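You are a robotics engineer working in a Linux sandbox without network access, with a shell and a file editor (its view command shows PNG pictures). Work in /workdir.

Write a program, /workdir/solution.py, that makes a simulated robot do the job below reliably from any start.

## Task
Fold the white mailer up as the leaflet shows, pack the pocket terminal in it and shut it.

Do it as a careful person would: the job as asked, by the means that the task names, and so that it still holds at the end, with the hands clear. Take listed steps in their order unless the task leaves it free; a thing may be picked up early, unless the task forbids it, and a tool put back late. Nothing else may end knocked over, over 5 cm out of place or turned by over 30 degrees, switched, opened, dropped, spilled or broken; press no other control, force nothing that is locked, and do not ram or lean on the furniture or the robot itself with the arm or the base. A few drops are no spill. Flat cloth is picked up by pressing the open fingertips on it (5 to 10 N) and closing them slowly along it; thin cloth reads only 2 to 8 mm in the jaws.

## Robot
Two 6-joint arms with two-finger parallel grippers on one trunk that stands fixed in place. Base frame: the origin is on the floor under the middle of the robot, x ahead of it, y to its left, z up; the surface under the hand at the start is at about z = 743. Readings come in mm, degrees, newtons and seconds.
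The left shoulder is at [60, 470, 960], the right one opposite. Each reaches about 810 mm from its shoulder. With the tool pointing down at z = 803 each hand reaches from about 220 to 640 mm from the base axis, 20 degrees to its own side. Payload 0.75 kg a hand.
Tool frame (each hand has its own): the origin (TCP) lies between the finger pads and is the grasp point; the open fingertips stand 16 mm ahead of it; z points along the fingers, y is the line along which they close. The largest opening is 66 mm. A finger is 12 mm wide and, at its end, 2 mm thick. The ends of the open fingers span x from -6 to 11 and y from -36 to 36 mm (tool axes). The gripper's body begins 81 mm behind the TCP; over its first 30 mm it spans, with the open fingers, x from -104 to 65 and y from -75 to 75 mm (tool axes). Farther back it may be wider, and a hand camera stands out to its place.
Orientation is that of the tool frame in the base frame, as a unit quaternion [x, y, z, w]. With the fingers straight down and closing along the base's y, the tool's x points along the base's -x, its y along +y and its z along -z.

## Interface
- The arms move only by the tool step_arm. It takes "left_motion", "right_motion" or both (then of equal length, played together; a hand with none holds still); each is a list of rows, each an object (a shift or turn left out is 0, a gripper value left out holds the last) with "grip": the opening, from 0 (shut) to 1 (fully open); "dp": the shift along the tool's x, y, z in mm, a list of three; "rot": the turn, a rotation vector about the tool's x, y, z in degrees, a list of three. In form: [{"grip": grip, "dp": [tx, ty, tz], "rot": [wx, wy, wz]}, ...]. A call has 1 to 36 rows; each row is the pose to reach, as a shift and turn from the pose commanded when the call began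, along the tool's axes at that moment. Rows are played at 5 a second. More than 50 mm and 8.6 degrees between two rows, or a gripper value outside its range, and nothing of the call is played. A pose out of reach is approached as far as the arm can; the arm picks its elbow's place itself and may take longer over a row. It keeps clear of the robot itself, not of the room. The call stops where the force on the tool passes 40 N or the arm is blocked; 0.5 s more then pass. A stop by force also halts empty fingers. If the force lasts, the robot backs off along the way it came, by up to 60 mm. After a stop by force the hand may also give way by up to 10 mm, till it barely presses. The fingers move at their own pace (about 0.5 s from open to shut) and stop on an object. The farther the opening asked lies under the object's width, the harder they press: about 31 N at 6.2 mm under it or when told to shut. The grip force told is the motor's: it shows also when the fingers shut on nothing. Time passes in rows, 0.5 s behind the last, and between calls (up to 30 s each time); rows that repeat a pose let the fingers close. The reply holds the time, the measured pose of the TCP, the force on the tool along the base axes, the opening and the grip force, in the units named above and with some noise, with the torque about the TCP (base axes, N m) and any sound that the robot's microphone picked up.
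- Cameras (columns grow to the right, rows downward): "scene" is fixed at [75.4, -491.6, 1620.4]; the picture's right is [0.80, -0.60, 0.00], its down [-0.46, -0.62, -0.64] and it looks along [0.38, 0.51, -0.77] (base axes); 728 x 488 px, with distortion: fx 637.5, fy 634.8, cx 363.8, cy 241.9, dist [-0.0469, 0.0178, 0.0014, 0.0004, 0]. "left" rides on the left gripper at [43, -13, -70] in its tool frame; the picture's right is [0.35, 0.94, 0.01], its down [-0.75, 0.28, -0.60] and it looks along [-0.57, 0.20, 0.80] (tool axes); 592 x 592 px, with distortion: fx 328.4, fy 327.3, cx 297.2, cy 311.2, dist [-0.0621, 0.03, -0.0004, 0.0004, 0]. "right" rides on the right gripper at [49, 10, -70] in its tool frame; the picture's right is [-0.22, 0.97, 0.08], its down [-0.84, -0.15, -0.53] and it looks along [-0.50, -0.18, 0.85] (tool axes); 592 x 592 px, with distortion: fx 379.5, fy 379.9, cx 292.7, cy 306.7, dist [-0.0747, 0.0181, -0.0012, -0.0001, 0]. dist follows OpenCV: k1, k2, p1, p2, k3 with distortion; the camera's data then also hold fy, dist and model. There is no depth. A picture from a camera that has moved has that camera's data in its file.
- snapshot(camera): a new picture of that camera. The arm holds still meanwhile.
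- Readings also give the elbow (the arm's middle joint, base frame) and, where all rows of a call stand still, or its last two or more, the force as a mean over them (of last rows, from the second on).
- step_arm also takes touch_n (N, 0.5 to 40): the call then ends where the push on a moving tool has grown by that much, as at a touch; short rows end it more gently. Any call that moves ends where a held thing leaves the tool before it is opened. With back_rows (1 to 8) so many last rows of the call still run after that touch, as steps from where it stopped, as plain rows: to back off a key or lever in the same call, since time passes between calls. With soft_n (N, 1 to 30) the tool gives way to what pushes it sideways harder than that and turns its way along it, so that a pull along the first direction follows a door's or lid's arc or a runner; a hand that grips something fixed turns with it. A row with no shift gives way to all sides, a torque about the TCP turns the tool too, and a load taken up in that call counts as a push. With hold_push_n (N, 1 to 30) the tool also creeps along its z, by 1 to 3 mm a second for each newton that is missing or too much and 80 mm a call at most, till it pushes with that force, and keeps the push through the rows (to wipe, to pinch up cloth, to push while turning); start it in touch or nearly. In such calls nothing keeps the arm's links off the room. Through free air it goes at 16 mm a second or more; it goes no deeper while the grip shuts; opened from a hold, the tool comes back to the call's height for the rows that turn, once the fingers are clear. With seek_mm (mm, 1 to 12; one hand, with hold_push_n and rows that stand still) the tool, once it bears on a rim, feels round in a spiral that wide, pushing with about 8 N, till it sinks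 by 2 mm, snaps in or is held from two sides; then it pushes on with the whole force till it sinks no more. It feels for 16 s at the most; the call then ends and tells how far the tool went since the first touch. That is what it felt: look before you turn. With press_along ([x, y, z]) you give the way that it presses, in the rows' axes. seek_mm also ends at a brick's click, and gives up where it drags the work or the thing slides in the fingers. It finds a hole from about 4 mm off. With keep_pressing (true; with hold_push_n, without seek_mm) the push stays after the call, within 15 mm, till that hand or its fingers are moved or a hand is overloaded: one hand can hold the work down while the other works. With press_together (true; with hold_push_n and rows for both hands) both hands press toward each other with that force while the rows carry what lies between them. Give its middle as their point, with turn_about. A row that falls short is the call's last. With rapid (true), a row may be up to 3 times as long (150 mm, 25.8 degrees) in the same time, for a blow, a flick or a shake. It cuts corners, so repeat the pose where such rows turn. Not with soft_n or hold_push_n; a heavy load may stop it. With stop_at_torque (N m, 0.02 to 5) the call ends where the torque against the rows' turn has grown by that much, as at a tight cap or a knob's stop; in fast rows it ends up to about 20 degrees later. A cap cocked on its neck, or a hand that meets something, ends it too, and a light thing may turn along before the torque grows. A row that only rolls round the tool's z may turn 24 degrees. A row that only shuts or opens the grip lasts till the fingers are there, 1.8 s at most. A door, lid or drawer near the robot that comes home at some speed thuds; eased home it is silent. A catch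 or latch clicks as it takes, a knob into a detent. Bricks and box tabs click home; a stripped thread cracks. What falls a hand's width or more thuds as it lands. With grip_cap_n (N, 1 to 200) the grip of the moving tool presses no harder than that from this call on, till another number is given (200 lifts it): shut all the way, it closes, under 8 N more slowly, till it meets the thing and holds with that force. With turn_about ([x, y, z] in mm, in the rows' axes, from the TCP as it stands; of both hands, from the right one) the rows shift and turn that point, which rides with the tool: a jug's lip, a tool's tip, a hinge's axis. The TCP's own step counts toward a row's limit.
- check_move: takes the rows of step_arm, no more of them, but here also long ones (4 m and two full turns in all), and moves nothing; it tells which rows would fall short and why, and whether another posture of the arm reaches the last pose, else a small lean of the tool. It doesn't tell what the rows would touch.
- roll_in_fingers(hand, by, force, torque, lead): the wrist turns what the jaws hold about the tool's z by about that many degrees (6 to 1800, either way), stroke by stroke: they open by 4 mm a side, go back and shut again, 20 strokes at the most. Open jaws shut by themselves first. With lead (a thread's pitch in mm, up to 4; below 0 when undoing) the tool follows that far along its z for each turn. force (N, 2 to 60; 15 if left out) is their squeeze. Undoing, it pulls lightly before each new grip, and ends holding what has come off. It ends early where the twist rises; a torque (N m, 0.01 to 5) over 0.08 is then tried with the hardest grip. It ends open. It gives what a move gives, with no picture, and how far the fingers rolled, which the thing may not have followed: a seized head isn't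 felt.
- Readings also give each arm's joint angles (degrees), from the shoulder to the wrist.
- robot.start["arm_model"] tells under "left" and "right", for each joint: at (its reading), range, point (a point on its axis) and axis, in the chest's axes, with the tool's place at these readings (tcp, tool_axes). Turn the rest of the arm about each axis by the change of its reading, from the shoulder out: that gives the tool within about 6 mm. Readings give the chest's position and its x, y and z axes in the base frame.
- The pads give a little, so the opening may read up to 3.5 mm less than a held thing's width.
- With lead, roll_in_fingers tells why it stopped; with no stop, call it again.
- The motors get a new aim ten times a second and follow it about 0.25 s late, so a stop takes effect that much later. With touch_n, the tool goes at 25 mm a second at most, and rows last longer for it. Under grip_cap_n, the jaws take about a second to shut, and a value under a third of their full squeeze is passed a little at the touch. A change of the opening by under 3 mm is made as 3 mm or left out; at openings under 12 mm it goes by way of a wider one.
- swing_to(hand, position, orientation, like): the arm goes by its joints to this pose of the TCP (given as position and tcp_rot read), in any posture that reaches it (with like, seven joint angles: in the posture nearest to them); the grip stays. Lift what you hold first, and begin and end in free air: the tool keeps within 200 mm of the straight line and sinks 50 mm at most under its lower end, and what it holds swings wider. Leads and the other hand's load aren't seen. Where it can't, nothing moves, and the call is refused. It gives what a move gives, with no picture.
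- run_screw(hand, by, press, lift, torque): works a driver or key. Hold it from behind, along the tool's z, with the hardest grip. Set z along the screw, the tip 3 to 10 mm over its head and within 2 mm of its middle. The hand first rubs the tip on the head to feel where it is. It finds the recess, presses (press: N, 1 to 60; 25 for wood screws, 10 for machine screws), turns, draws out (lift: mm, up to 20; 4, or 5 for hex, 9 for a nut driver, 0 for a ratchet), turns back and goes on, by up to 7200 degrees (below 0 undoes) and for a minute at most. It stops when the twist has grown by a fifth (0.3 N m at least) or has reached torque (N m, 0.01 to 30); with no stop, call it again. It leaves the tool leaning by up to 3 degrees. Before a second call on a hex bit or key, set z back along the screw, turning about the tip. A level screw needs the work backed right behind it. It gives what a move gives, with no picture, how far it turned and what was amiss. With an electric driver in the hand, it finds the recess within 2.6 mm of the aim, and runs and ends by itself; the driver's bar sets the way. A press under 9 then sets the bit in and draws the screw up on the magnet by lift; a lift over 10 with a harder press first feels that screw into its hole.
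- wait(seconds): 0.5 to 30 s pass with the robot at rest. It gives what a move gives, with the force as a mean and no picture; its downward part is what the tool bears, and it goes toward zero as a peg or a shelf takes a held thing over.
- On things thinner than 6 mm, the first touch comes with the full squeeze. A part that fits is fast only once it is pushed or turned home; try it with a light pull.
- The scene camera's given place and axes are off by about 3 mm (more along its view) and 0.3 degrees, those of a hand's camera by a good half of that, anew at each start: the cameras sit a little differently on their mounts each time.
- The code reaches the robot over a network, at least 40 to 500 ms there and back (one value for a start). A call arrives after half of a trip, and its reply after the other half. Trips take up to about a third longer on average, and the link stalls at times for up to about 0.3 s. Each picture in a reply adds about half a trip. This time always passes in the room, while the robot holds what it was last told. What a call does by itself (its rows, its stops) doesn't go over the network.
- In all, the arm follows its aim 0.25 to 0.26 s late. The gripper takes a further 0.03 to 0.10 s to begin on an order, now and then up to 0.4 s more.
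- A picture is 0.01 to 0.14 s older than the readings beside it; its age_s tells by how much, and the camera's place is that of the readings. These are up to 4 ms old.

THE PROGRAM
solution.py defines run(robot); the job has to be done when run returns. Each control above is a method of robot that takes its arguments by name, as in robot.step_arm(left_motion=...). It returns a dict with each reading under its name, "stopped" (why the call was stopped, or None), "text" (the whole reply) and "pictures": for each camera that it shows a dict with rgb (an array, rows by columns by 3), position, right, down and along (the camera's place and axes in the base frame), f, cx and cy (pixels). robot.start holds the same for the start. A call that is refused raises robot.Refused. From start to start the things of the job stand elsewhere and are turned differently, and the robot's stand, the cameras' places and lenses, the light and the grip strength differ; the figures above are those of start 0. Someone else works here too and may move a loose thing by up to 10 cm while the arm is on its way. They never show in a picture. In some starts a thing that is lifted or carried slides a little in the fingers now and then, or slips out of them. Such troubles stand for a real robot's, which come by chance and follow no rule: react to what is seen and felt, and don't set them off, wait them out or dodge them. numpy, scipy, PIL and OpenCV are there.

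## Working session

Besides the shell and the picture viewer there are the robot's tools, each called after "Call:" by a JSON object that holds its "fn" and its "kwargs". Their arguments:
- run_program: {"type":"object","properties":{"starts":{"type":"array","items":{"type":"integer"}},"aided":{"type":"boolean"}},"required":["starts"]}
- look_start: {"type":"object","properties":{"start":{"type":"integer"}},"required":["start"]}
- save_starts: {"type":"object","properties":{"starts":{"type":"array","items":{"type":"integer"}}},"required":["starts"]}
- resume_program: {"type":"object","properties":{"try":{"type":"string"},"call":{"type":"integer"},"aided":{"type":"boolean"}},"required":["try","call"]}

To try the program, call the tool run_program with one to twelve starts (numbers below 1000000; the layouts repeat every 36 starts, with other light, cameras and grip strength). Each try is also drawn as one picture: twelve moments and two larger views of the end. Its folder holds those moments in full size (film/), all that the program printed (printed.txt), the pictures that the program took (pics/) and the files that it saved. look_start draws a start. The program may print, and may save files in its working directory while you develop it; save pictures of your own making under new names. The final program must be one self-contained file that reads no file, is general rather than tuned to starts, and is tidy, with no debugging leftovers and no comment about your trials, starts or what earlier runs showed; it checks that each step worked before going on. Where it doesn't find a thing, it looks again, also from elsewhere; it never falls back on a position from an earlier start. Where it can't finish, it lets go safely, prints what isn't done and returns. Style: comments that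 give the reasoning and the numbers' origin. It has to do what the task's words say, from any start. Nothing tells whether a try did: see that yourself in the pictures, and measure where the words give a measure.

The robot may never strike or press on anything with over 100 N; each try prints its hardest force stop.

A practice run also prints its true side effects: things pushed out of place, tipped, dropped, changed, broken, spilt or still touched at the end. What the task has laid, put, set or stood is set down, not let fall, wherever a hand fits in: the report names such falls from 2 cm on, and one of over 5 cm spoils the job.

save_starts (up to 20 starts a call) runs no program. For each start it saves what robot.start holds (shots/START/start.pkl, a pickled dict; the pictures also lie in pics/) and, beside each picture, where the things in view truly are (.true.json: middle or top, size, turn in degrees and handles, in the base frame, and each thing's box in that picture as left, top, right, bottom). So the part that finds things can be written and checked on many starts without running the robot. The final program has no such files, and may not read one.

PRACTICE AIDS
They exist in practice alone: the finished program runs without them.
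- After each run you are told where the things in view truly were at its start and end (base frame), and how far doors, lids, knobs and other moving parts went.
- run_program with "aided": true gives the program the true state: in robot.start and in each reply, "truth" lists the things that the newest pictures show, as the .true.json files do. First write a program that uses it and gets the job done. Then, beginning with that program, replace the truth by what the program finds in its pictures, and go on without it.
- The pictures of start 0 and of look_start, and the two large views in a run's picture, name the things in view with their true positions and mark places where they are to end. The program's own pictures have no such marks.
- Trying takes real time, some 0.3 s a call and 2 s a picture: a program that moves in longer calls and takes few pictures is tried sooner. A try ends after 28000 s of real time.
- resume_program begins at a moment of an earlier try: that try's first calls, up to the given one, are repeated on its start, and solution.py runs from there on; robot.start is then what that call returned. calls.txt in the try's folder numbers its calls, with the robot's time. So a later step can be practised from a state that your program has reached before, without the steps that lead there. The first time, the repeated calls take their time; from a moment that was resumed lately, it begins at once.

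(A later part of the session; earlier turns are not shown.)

Call:
{"fn": "run_program", "kwargs": {"starts": [300,301,302,303,304,305]}}

```text
start 300: the program ran to its end; ended at 836 s after 392 calls; force stops 0; side effects: none; picture: runs/091_start300/film.png
truly, at the start (base frame, mm): white mailer middle [397.0, 233.0, 731.0], turned -96.0 degrees; pocket terminal middle [550.0, -153.0, 744.0], turned -24.0 degrees; white mailer inside top [401.0, 233.0, 732.0], turned -96.0 degrees; white mailer right inner wall middle [378.0, 56.0, 731.0], turned to 0.0 degrees (shut 90.0, open 0.0); white mailer right wall top middle [381.0, 84.0, 731.0], turned to 0.0 degrees (shut 90.0, open 0.0); white mailer right front ear middle [304.0, 124.0, 731.0], turned to -0.0 degrees (shut 90.0, open 0.0); white mailer right outer wall middle [384.0, 112.0, 731.0], turned to 0.0 degrees (shut 90.0, open 0.0); white mailer left front ear middle [329.0, 359.0, 731.0], turned to -0.0 degrees (shut 90.0, open 0.0); white mailer left outer wall middle [410.0, 354.0, 731.0], turned to -0.0 degrees (shut 90.0, open 0.0); white mailer left wall top middle [413.0, 382.0, 731.0], turned to 0.0 degrees (shut 90.0, open 0.0); white mailer left inner wall middle [416.0, 410.0, 731.0], turned to 0.0 degrees (shut 90.0, open 0.0); white mailer left back ear middle [489.0, 342.0, 731.0], turned to 0.0 degrees (shut 90.0, open 0.0); white mailer right back ear middle [464.0, 107.0, 731.0], turned to 0.0 degrees (shut 90.0, open 0.0); white mailer front wall middle [315.0, 242.0, 731.0], turned to 0.0 degrees (shut 90.0, open 0.0); white mailer back wall middle [478.0, 224.0, 731.0], turned to -0.0 degrees (shut 90.0, open 0.0); white mailer left lid wing middle [572.0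, 321.0, 731.0], turned to 0.0 degrees (shut 90.0, open 0.0)
truly, at the end (base frame, mm): white mailer right wall top middle [378.0, -37.0, 783.0], turned to 88.3 degrees (shut 90.0, open 0.0); white mailer left wall top middle [358.0, 149.0, 783.0], turned to 88.4 degrees (shut 90.0, open 0.0); white mailer right lid wing middle [376.0, -32.0, 762.0], turned to 87.8 degrees (shut 90.0, open 0.0); white mailer right outer wall middle [378.0, -39.0, 758.0], turned to 89.5 degrees (shut 90.0, open 0.0); white mailer right inner wall middle [378.0, -35.0, 758.0], turned to 91.8 degrees (shut 90.0, open 0.0); white mailer left lid wing middle [357.0, 144.0, 762.0], turned to 87.8 degrees (shut 90.0, open 0.0); white mailer left outer wall middle [358.0, 152.0, 758.0], turned to 89.5 degrees (shut 90.0, open 0.0); white mailer left inner wall middle [358.0, 147.0, 758.0], turned to 91.8 degrees (shut 90.0, open 0.0); white mailer lid middle [368.0, 56.0, 781.0], turned to 91.0 degrees (shut 90.0, open 0.0); white mailer back wall middle [423.0, 62.0, 757.0], turned to 91.2 degrees (shut 90.0, open 0.0); white mailer front wall middle [312.0, 50.0, 757.0], turned to 89.3 degrees (shut 90.0, open 0.0); white mailer tuck flap middle [314.0, 50.0, 756.0], turned to 88.5 degrees (shut 90.0, open 0.0); round speaker middle [500.0, -319.0, 735.0], turned -125.0 degrees; stripe reader middle [436.0, -371.0, 735.0], turned -37.0 degrees; flat battery middle [654.0, -298.0, 735.0], turned -97.0 degrees; aerial frame middle [452.0, -446.0, 736.0], turned -78.0 degrees
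truly, parts that move: white mailer right inner wall turns from 90 (shut) to 0 (open) degrees: 0 at the start, 0 to 107.6 on the way, 91.8 at the end; white mailer right wall top turns from 90 (shut) to 0 (open) degrees: 0 at the start, -0.5 to 102 on the way, 88.3 at the end; white mailer right front ear turns from 90 (shut) to 0 (open) degrees: -0 at the start, -36 to 172 on the way, 89.5 at the end; white mailer right outer wall turns from 90 (shut) to 0 (open) degrees: 0 at the start, 0 to 90.5 on the way, 89.5 at the end; white mailer left front ear turns from 90 (shut) to 0 (open) degrees: -0 at the start, -35.7 to 164 on the way, 89.5 at the end; white mailer left outer wall turns from 90 (shut) to 0 (open) degrees: -0 at the start, -0 to 90.5 on the way, 89.5 at the end; white mailer left wall top turns from 90 (shut) to 0 (open) degrees: 0 at the start, -0.3 to 102.5 on the way, 88.4 at the end; white mailer left inner wall turns from 90 (shut) to 0 (open) degrees: 0 at the start, 0 to 106.7 on the way, 91.8 at the end
Done: the terminal is in the folded mailer, and its lid is shut.

start 301: the program ran to its end; ended at 1003 s after 426 calls; force stops 0; side effects: none; picture: runs/091_start301/film.png
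truly, at the start (base frame, mm): white mailer middle [278.0, 50.0, 732.0], turned -106.0 degrees; pocket terminal middle [392.0, -216.0, 745.0], turned 18.0 degrees; white mailer inside top [282.0, 49.0, 733.0], turned -106.0 degrees; white mailer left outer wall middle [311.0, 168.0, 732.0], turned to 0.0 degrees (shut 90.0, open 0.0); white mailer left wall top middle [319.0, 195.0, 732.0], turned to 0.0 degrees (shut 90.0, open 0.0); white mailer left back ear middle [388.0, 142.0, 732.0], turned to 0.0 degrees (shut 90.0, open 0.0); white mailer left inner wall middle [327.0, 222.0, 732.0], turned to 0.0 degrees (shut 90.0, open 0.0); white mailer left front ear middle [233.0, 186.0, 732.0], turned to -0.0 degrees (shut 90.0, open 0.0); white mailer right back ear middle [323.0, -85.0, 732.0], turned to 0.0 degrees (shut 90.0, open 0.0); white mailer back wall middle [357.0, 28.0, 732.0], turned to -0.0 degrees (shut 90.0, open 0.0); white mailer right lid wing middle [408.0, -98.0, 732.0], turned to 0.0 degrees (shut 90.0, open 0.0); white mailer right inner wall middle [229.0, -121.0, 732.0], turned to 0.0 degrees (shut 90.0, open 0.0); white mailer right wall top middle [237.0, -94.0, 732.0], turned to 0.0 degrees (shut 90.0, open 0.0); white mailer front wall middle [199.0, 73.0, 732.0], turned to 0.0 degrees (shut 90.0, open 0.0); white mailer right outer wall middle [245.0, -67.0, 732.0], turned to 0.0 degrees (shut 90.0, open 0.0); white mailer left lid wing middle [466.0, 108.0, 732.0], turned to 0.0 degrees (shut 90.0, open 0.0)
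truly, at the end (base frame, mm): white mailer right wall top middle [365.0, -37.0, 784.0], turned to 87.3 degrees (shut 90.0, open 0.0); white mailer left wall top middle [353.0, 150.0, 784.0], turned to 88.4 degrees (shut 90.0, open 0.0); white mailer right lid wing middle [364.0, -32.0, 763.0], turned to 88.8 degrees (shut 90.0, open 0.0); white mailer right outer wall middle [365.0, -40.0, 758.0], turned to 89.5 degrees (shut 90.0, open 0.0); white mailer left lid wing middle [352.0, 144.0, 763.0], turned to 88.4 degrees (shut 90.0, open 0.0); white mailer right inner wall middle [365.0, -35.0, 759.0], turned to 92.8 degrees (shut 90.0, open 0.0); white mailer left outer wall middle [353.0, 152.0, 758.0], turned to 89.5 degrees (shut 90.0, open 0.0); white mailer left inner wall middle [353.0, 147.0, 759.0], turned to 91.7 degrees (shut 90.0, open 0.0); white mailer lid middle [359.0, 56.0, 782.0], turned to 91.2 degrees (shut 90.0, open 0.0); white mailer back wall middle [415.0, 60.0, 758.0], turned to 91.0 degrees (shut 90.0, open 0.0); white mailer front wall middle [303.0, 53.0, 758.0], turned to 89.3 degrees (shut 90.0, open 0.0); white mailer tuck flap middle [305.0, 53.0, 757.0], turned to 88.3 degrees (shut 90.0, open 0.0); mailer leaflet middle [704.0, 20.0, 864.0], turned -82.0 degrees; round speaker middle [364.0, -502.0, 735.0], turned -92.0 degrees
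truly, parts that move: white mailer left outer wall turns from 90 (shut) to 0 (open) degrees: 0 at the start, 0 to 90.5 on the way, 89.5 at the end; white mailer left wall top turns from 90 (shut) to 0 (open) degrees: 0 at the start, -0.3 to 101.3 on the way, 88.4 at the end; white mailer left back ear turns from 90 (shut) to 0 (open) degrees: 0 at the start, -12.5 to 164.6 on the way, 89.5 at the end; white mailer left inner wall turns from 90 (shut) to 0 (open) degrees: 0 at the start, 0 to 101.9 on the way, 91.7 at the end; white mailer left front ear turns from 90 (shut) to 0 (open) degrees: -0 at the start, -40.1 to 171.3 on the way, 89.5 at the end; white mailer right back ear turns from 90 (shut) to 0 (open) degrees: 0 at the start, -10.8 to 166.2 on the way, 89.5 at the end; white mailer back wall turns from 90 (shut) to 0 (open) degrees: -0 at the start, -0 to 145.6 on the way, 91 at the end; white mailer right lid wing turns from 90 (shut) to 0 (open) degrees: 0 at the start, 0 to 122.8 on the way, 88.8 at the end
bringing the blank between the hands: the right arm has no posture for the push
bringing the blank between the hands: the left arm has no posture for the push
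Done: the terminal is in the folded mailer, and its lid is shut.

start 302: the program ran to its end; ended at 849 s after 412 calls; force stops 0; side effects: none; picture: runs/091_start302/film.png
truly, at the start (base frame, mm): white mailer middle [349.0, 243.0, 741.0], turned -97.0 degrees; pocket terminal middle [374.0, -191.0, 753.0], turned -163.0 degrees; white mailer inside top [353.0, 243.0, 742.0], turned -97.0 degrees; white mailer right inner wall middle [326.0, 67.0, 741.0], turned to 0.0 degrees (shut 90.0, open 0.0); white mailer right wall top middle [330.0, 94.0, 741.0], turned to 0.0 degrees (shut 90.0, open 0.0); white mailer right outer wall middle [334.0, 122.0, 741.0], turned to 0.0 degrees (shut 90.0, open 0.0); white mailer right front ear middle [254.0, 137.0, 741.0], turned to -0.0 degrees (shut 90.0, open 0.0); white mailer right back ear middle [414.0, 116.0, 741.0], turned to 0.0 degrees (shut 90.0, open 0.0); white mailer right lid wing middle [499.0, 116.0, 741.0], turned to 0.0 degrees (shut 90.0, open 0.0); white mailer front wall middle [268.0, 254.0, 741.0], turned to 0.0 degrees (shut 90.0, open 0.0); white mailer left outer wall middle [365.0, 364.0, 741.0], turned to 0.0 degrees (shut 90.0, open 0.0); white mailer left back ear middle [444.0, 350.0, 741.0], turned to 0.0 degrees (shut 90.0, open 0.0); white mailer left wall top middle [369.0, 392.0, 741.0], turned to 0.0 degrees (shut 90.0, open 0.0); white mailer back wall middle [431.0, 233.0, 741.0], turned to -0.0 degrees (shut 90.0, open 0.0); white mailer left inner wall middle [372.0, 420.0, 741.0], turned to 0.0 degrees (shut 90.0, open 0.0); white mailer left front ear middle [285.0, 371.0, 741.0], turned to -0.0 degrees (shut 90.0, open 0.0)
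truly, at the end (base frame, mm): white mailer left wall top middle [356.0, 148.0, 793.0], turned to 89.5 degrees (shut 90.0, open 0.0); white mailer right wall top middle [370.0, -39.0, 793.0], turned to 88.3 degrees (shut 90.0, open 0.0); white mailer left lid wing middle [355.0, 142.0, 771.0], turned to 87.8 degrees (shut 90.0, open 0.0); white mailer right lid wing middle [368.0, -34.0, 771.0], turned to 87.8 degrees (shut 90.0, open 0.0); white mailer left outer wall middle [356.0, 150.0, 767.0], turned to 89.5 degrees (shut 90.0, open 0.0); white mailer right outer wall middle [370.0, -41.0, 767.0], turned to 89.5 degrees (shut 90.0, open 0.0); white mailer left inner wall middle [357.0, 145.0, 767.0], turned to 90.7 degrees (shut 90.0, open 0.0); white mailer right inner wall middle [370.0, -37.0, 767.0], turned to 91.9 degrees (shut 90.0, open 0.0); white mailer lid middle [363.0, 54.0, 791.0], turned to 90.7 degrees (shut 90.0, open 0.0); white mailer back wall middle [419.0, 58.0, 767.0], turned to 91.5 degrees (shut 90.0, open 0.0); white mailer front wall middle [307.0, 50.0, 766.0], turned to 89.0 degrees (shut 90.0, open 0.0); white mailer tuck flap middle [309.0, 50.0, 765.0], turned to 88.8 degrees (shut 90.0, open 0.0); stripe reader middle [316.0, -399.0, 744.0], turned -48.0 degrees; round speaker middle [387.0, -412.0, 744.0], turned -118.0 degrees; flat battery middle [456.0, -414.0, 744.0], turned -108.0 degrees; mailer leaflet middle [733.0, 81.0, 872.0], turned -92.0 degrees
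truly, parts that move: white mailer right inner wall turns from 90 (shut) to 0 (open) degrees: 0 at the start, 0 to 107.1 on the way, 91.9 at the end; white mailer right wall top turns from 90 (shut) to 0 (open) degrees: 0 at the start, -0.5 to 99 on the way, 88.3 at the end; white mailer right outer wall turns from 90 (shut) to 0 (open) degrees: 0 at the start, 0 to 90.5 on the way, 89.5 at the end; white mailer right front ear turns from 90 (shut) to 0 (open) degrees: -0 at the start, -53.2 to 172 on the way, 89.5 at the end; white mailer right back ear turns from 90 (shut) to 0 (open) degrees: 0 at the start, -10.3 to 163.6 on the way, 89.5 at the end; white mailer right lid wing turns from 90 (shut) to 0 (open) degrees: 0 at the start, 0 to 122 on the way, 87.8 at the end; white mailer front wall turns from 90 (shut) to 0 (open) degrees: 0 at the start, 0 to 156.1 on the way, 89 at the end; white mailer left outer wall turns from 90 (shut) to 0 (open) degrees: 0 at the start, -0.3 to 90.5 on the way, 89.5 at the end
Done: the terminal is in the folded mailer, and its lid is shut.

start 303: the program ran to its end; ended at 876 s after 429 calls; force stops 0; side effects: none; picture: runs/091_start303/film.png
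truly, at the start (base frame, mm): white mailer middle [394.0, 155.0, 739.0], turned -139.0 degrees; pocket terminal middle [522.0, -189.0, 752.0], turned 35.0 degrees; white mailer inside top [397.0, 152.0, 740.0], turned -139.0 degrees; white mailer right lid wing middle [421.0, -40.0, 739.0], turned to 0.0 degrees (shut 90.0, open 0.0); white mailer right back ear middle [357.0, 17.0, 739.0], turned to 0.0 degrees (shut 90.0, open 0.0); white mailer right inner wall middle [259.0, 38.0, 739.0], turned to 0.0 degrees (shut 90.0, open 0.0); white mailer right wall top middle [280.0, 56.0, 739.0], turned to 0.0 degrees (shut 90.0, open 0.0); white mailer right outer wall middle [302.0, 75.0, 739.0], turned to 0.0 degrees (shut 90.0, open 0.0); white mailer lid middle [500.0, 31.0, 739.0], turned to -0.0 degrees (shut 90.0, open 0.0); white mailer back wall middle [448.0, 92.0, 739.0], turned to -0.0 degrees (shut 90.0, open 0.0); white mailer front wall middle [341.0, 216.0, 739.0], turned to 0.0 degrees (shut 90.0, open 0.0); white mailer tuck flap middle [551.0, -28.0, 739.0], turned to -0.0 degrees (shut 90.0, open 0.0); white mailer left front ear middle [431.0, 293.0, 739.0], turned to -0.0 degrees (shut 90.0, open 0.0); white mailer right front ear middle [252.0, 139.0, 739.0], turned to -0.0 degrees (shut 90.0, open 0.0); white mailer left outer wall middle [486.0, 234.0, 739.0], turned to 0.0 degrees (shut 90.0, open 0.0); white mailer left wall top middle [508.0, 253.0, 739.0], turned to 0.0 degrees (shut 90.0, open 0.0)
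truly, at the end (base frame, mm): white mailer right wall top middle [379.0, -38.0, 791.0], turned to 87.9 degrees (shut 90.0, open 0.0); white mailer left wall top middle [356.0, 148.0, 791.0], turned to 89.3 degrees (shut 90.0, open 0.0); white mailer right lid wing middle [377.0, -32.0, 770.0], turned to 88.0 degrees (shut 90.0, open 0.0); white mailer right outer wall middle [379.0, -40.0, 765.0], turned to 89.5 degrees (shut 90.0, open 0.0); white mailer right inner wall middle [378.0, -35.0, 766.0], turned to 92.1 degrees (shut 90.0, open 0.0); white mailer left lid wing middle [355.0, 143.0, 770.0], turned to 87.8 degrees (shut 90.0, open 0.0); white mailer left outer wall middle [355.0, 151.0, 765.0], turned to 89.5 degrees (shut 90.0, open 0.0); white mailer left inner wall middle [356.0, 146.0, 766.0], turned to 90.9 degrees (shut 90.0, open 0.0); white mailer lid middle [367.0, 55.0, 789.0], turned to 90.8 degrees (shut 90.0, open 0.0); white mailer back wall middle [422.0, 62.0, 765.0], turned to 91.4 degrees (shut 90.0, open 0.0); white mailer front wall middle [311.0, 48.0, 765.0], turned to 89.1 degrees (shut 90.0, open 0.0); white mailer tuck flap middle [313.0, 49.0, 764.0], turned to 88.7 degrees (shut 90.0, open 0.0); stripe reader middle [396.0, -404.0, 743.0], turned -95.0 degrees; round speaker middle [453.0, -431.0, 743.0], turned -100.0 degrees; mailer leaflet middle [761.0, 178.0, 871.0], turned -91.0 degrees; flat battery middle [583.0, -419.0, 744.0], turned -117.0 degrees
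truly, parts that move: white mailer right lid wing turns from 90 (shut) to 0 (open) degrees: 0 at the start, 0 to 122.5 on the way, 88 at the end; white mailer right back ear turns from 90 (shut) to 0 (open) degrees: 0 at the start, -12.7 to 167.9 on the way, 89.5 at the end; white mailer right inner wall turns from 90 (shut) to 0 (open) degrees: 0 at the start, 0 to 109.6 on the way, 92.1 at the end; white mailer right wall top turns from 90 (shut) to 0 (open) degrees: 0 at the start, -0.5 to 100.1 on the way, 87.9 at the end; white mailer right outer wall turns from 90 (shut) to 0 (open) degrees: 0 at the start, 0 to 90.5 on the way, 89.5 at the end; white mailer lid turns from 90 (shut) to 0 (open) degrees: -0 at the start, -30.9 to 90.8 on the way, 90.8 at the end; white mailer back wall turns from 90 (shut) to 0 (open) degrees: -0 at the start, -0 to 146.6 on the way, 91.4 at the end; white mailer front wall turns from 90 (shut) to 0 (open) degrees: 0 at the start, 0 to 150.8 on the way, 89.1 at the end
bringing the blank between the hands: the left arm has no posture for the push
bringing the blank between the hands: the left arm has no posture for the push
bringing the blank between the hands: the left arm has no posture for the push
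Done: the terminal is in the folded mailer, and its lid is shut.

start 304: the program ran to its end; ended at 876 s after 423 calls; force stops 0; side effects: none; picture: runs/091_start304/film.png
truly, at the start (base frame, mm): white mailer middle [340.0, 171.0, 742.0], turned -92.0 degrees; pocket terminal middle [446.0, -170.0, 755.0], turned -47.0 degrees; white mailer inside top [344.0, 170.0, 743.0], turned -92.0 degrees; white mailer right inner wall middle [334.0, -7.0, 742.0], turned to 0.0 degrees (shut 90.0, open 0.0); white mailer right wall top middle [335.0, 20.0, 742.0], turned to 0.0 degrees (shut 90.0, open 0.0); white mailer right outer wall middle [336.0, 49.0, 742.0], turned to 0.0 degrees (shut 90.0, open 0.0); white mailer left back ear middle [424.0, 286.0, 742.0], turned to 0.0 degrees (shut 90.0, open 0.0); white mailer back wall middle [422.0, 168.0, 742.0], turned to -0.0 degrees (shut 90.0, open 0.0); white mailer right back ear middle [416.0, 50.0, 742.0], turned to 0.0 degrees (shut 90.0, open 0.0); white mailer left outer wall middle [344.0, 292.0, 742.0], turned to 0.0 degrees (shut 90.0, open 0.0); white mailer left wall top middle [345.0, 321.0, 742.0], turned to 0.0 degrees (shut 90.0, open 0.0); white mailer right front ear middle [255.0, 55.0, 742.0], turned to -0.0 degrees (shut 90.0, open 0.0); white mailer left lid wing middle [508.0, 272.0, 742.0], turned to 0.0 degrees (shut 90.0, open 0.0); white mailer left inner wall middle [346.0, 349.0, 742.0], turned to 0.0 degrees (shut 90.0, open 0.0); white mailer lid middle [502.0, 165.0, 742.0], turned to -0.0 degrees (shut 90.0, open 0.0); white mailer left front ear middle [263.0, 291.0, 742.0], turned to -0.0 degrees (shut 90.0, open 0.0)
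truly, at the end (base frame, mm): white mailer right wall top middle [375.0, -38.0, 794.0], turned to 90.2 degrees (shut 90.0, open 0.0); white mailer left wall top middle [353.0, 148.0, 794.0], turned to 89.3 degrees (shut 90.0, open 0.0); white mailer right lid wing middle [372.0, -33.0, 773.0], turned to 88.1 degrees (shut 90.0, open 0.0); white mailer right outer wall middle [375.0, -41.0, 768.0], turned to 89.5 degrees (shut 90.0, open 0.0); white mailer right inner wall middle [374.0, -36.0, 769.0], turned to 90.1 degrees (shut 90.0, open 0.0); white mailer left lid wing middle [352.0, 142.0, 773.0], turned to 87.9 degrees (shut 90.0, open 0.0); white mailer left outer wall middle [352.0, 150.0, 768.0], turned to 89.5 degrees (shut 90.0, open 0.0); white mailer left inner wall middle [353.0, 145.0, 769.0], turned to 90.9 degrees (shut 90.0, open 0.0); white mailer lid middle [363.0, 55.0, 792.0], turned to 90.8 degrees (shut 90.0, open 0.0); white mailer back wall middle [419.0, 61.0, 768.0], turned to 91.4 degrees (shut 90.0, open 0.0); white mailer front wall middle [308.0, 48.0, 768.0], turned to 89.0 degrees (shut 90.0, open 0.0); white mailer tuck flap middle [310.0, 48.0, 767.0], turned to 88.7 degrees (shut 90.0, open 0.0); stripe reader middle [317.0, -391.0, 746.0], turned -94.0 degrees; round speaker middle [421.0, -401.0, 745.0], turned -92.0 degrees; mailer leaflet middle [703.0, 321.0, 874.0], turned -84.0 degrees; flat battery middle [571.0, -392.0, 746.0], turned -137.0 degrees
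truly, parts that move: white mailer right inner wall turns from 90 (shut) to 0 (open) degrees: 0 at the start, 0 to 113.3 on the way, 90.1 at the end; white mailer right wall top turns from 90 (shut) to 0 (open) degrees: 0 at the start, -0.5 to 102.8 on the way, 90.2 at the end; white mailer right outer wall turns from 90 (shut) to 0 (open) degrees: 0 at the start, 0 to 90.5 on the way, 89.5 at the end; white mailer left back ear turns from 90 (shut) to 0 (open) degrees: 0 at the start, -11.9 to 163.1 on the way, 89.5 at the end; white mailer back wall turns from 90 (shut) to 0 (open) degrees: -0 at the start, -0 to 145.4 on the way, 91.4 at the end; white mailer right back ear turns from 90 (shut) to 0 (open) degrees: 0 at the start, -10.2 to 165.5 on the way, 89.5 at the end; white mailer left outer wall turns from 90 (shut) to 0 (open) degrees: 0 at the start, 0 to 90.5 on the way, 89.5 at the end; white mailer left wall top turns from 90 (shut) to 0 (open) degrees: 0 at the start, -0.4 to 102.2 on the way, 89.3 at the end
putting the terminal aside: stopped in row 8 (right hand): the held thing left the tool; the commanded pose is now the measured one
Done: the terminal is in the folded mailer, and its lid is shut.

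start 305: the program ran to its end; ended at 863 s after 402 calls; force stops 0; side effects: none; picture: runs/091_start305/film.png
truly, at the start (base frame, mm): white mailer middle [344.0, 25.0, 745.0], turned -104.0 degrees; pocket terminal middle [520.0, -249.0, 758.0], turned 157.0 degrees; white mailer inside top [348.0, 24.0, 746.0], turned -104.0 degrees; white mailer left outer wall middle [373.0, 143.0, 745.0], turned to 0.0 degrees (shut 90.0, open 0.0); white mailer front wall middle [265.0, 44.0, 745.0], turned to 0.0 degrees (shut 90.0, open 0.0); white mailer back wall middle [424.0, 5.0, 745.0], turned to -0.0 degrees (shut 90.0, open 0.0); white mailer right lid wing middle [479.0, -118.0, 745.0], turned to 0.0 degrees (shut 90.0, open 0.0); white mailer left front ear middle [294.0, 159.0, 745.0], turned to -0.0 degrees (shut 90.0, open 0.0); white mailer left wall top middle [380.0, 171.0, 745.0], turned to 0.0 degrees (shut 90.0, open 0.0); white mailer left back ear middle [450.0, 120.0, 745.0], turned to 0.0 degrees (shut 90.0, open 0.0); white mailer right back ear middle [394.0, -109.0, 745.0], turned to 0.0 degrees (shut 90.0, open 0.0); white mailer left inner wall middle [387.0, 198.0, 745.0], turned to 0.0 degrees (shut 90.0, open 0.0); white mailer right inner wall middle [301.0, -148.0, 745.0], turned to 0.0 degrees (shut 90.0, open 0.0); round speaker middle [388.0, -479.0, 749.0], turned -59.0 degrees; white mailer right wall top middle [308.0, -121.0, 745.0], turned to 0.0 degrees (shut 90.0, open 0.0); white mailer right outer wall middle [315.0, -94.0, 745.0], turned to 0.0 degrees (shut 90.0, open 0.0)
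truly, at the end (base frame, mm): white mailer right wall top middle [367.0, -36.0, 797.0], turned to 89.1 degrees (shut 90.0, open 0.0); white mailer left wall top middle [359.0, 151.0, 797.0], turned to 88.8 degrees (shut 90.0, open 0.0); white mailer right lid wing middle [365.0, -31.0, 776.0], turned to 88.4 degrees (shut 90.0, open 0.0); white mailer right outer wall middle [367.0, -39.0, 772.0], turned to 89.5 degrees (shut 90.0, open 0.0); white mailer left lid wing middle [358.0, 145.0, 776.0], turned to 87.9 degrees (shut 90.0, open 0.0); white mailer right inner wall middle [367.0, -34.0, 772.0], turned to 90.5 degrees (shut 90.0, open 0.0); white mailer left outer wall middle [359.0, 153.0, 772.0], turned to 89.5 degrees (shut 90.0, open 0.0); white mailer left inner wall middle [359.0, 149.0, 772.0], turned to 91.4 degrees (shut 90.0, open 0.0); white mailer lid middle [363.0, 57.0, 795.0], turned to 91.4 degrees (shut 90.0, open 0.0); white mailer back wall middle [418.0, 60.0, 771.0], turned to 90.8 degrees (shut 90.0, open 0.0); white mailer tuck flap middle [309.0, 55.0, 770.0], turned to 88.1 degrees (shut 90.0, open 0.0); white mailer front wall middle [307.0, 55.0, 771.0], turned to 89.4 degrees (shut 90.0, open 0.0); mailer leaflet middle [773.0, 17.0, 877.0], turned -99.0 degrees; round speaker middle [388.0, -479.0, 749.0], turned -59.0 degrees
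truly, parts that move: white mailer left outer wall turns from 90 (shut) to 0 (open) degrees: 0 at the start, 0 to 90.5 on the way, 89.5 at the end; white mailer front wall turns from 90 (shut) to 0 (open) degrees: 0 at the start, 0 to 151.8 on the way, 89.4 at the end; white mailer back wall turns from 90 (shut) to 0 (open) degrees: -0 at the start, -0 to 146.2 on the way, 90.8 at the end; white mailer right lid wing turns from 90 (shut) to 0 (open) degrees: 0 at the start, 0 to 124.2 on the way, 88.4 at the end; white mailer left front ear turns from 90 (shut) to 0 (open) degrees: -0 at the start, -34.8 to 171.9 on the way, 89.5 at the end; white mailer left wall top turns from 90 (shut) to 0 (open) degrees: 0 at the start, -0.3 to 101 on the way, 88.8 at the end; white mailer left back ear turns from 90 (shut) to 0 (open) degrees: 0 at the start, -13.5 to 163.4 on the way, 89.5 at the end; white mailer right back ear turns from 90 (shut) to 0 (open) degrees: 0 at the start, -11.8 to 166 on the way, 89.5 at the end
bringing the blank between the hands: the right arm has no posture for the push
Done: the terminal is in the folded mailer, and its lid is shut.
```

```bash
cd /workdir && cp solution.py bak/solution091.py && ls runs/091_start304 runs/091_start304/film | head -40 && cat runs/091_start304/printed.txt
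```

```text
runs/091_start304:
calls.txt
film
film.png
pics
printed.txt
solution.py

runs/091_start304/film:
00_0s.png
01_46s.png
02_84s.png
03_161s.png
04_247s.png
05_348s.png
06_435s.png
07_505s.png
08_576s.png
09_685s.png
10_790s.png
11_876s.png
putting the terminal aside: stopped in row 8 (right hand): the held thing left the tool; the commanded pose is now the measured one
Done: the terminal is in the folded mailer, and its lid is shut.
```

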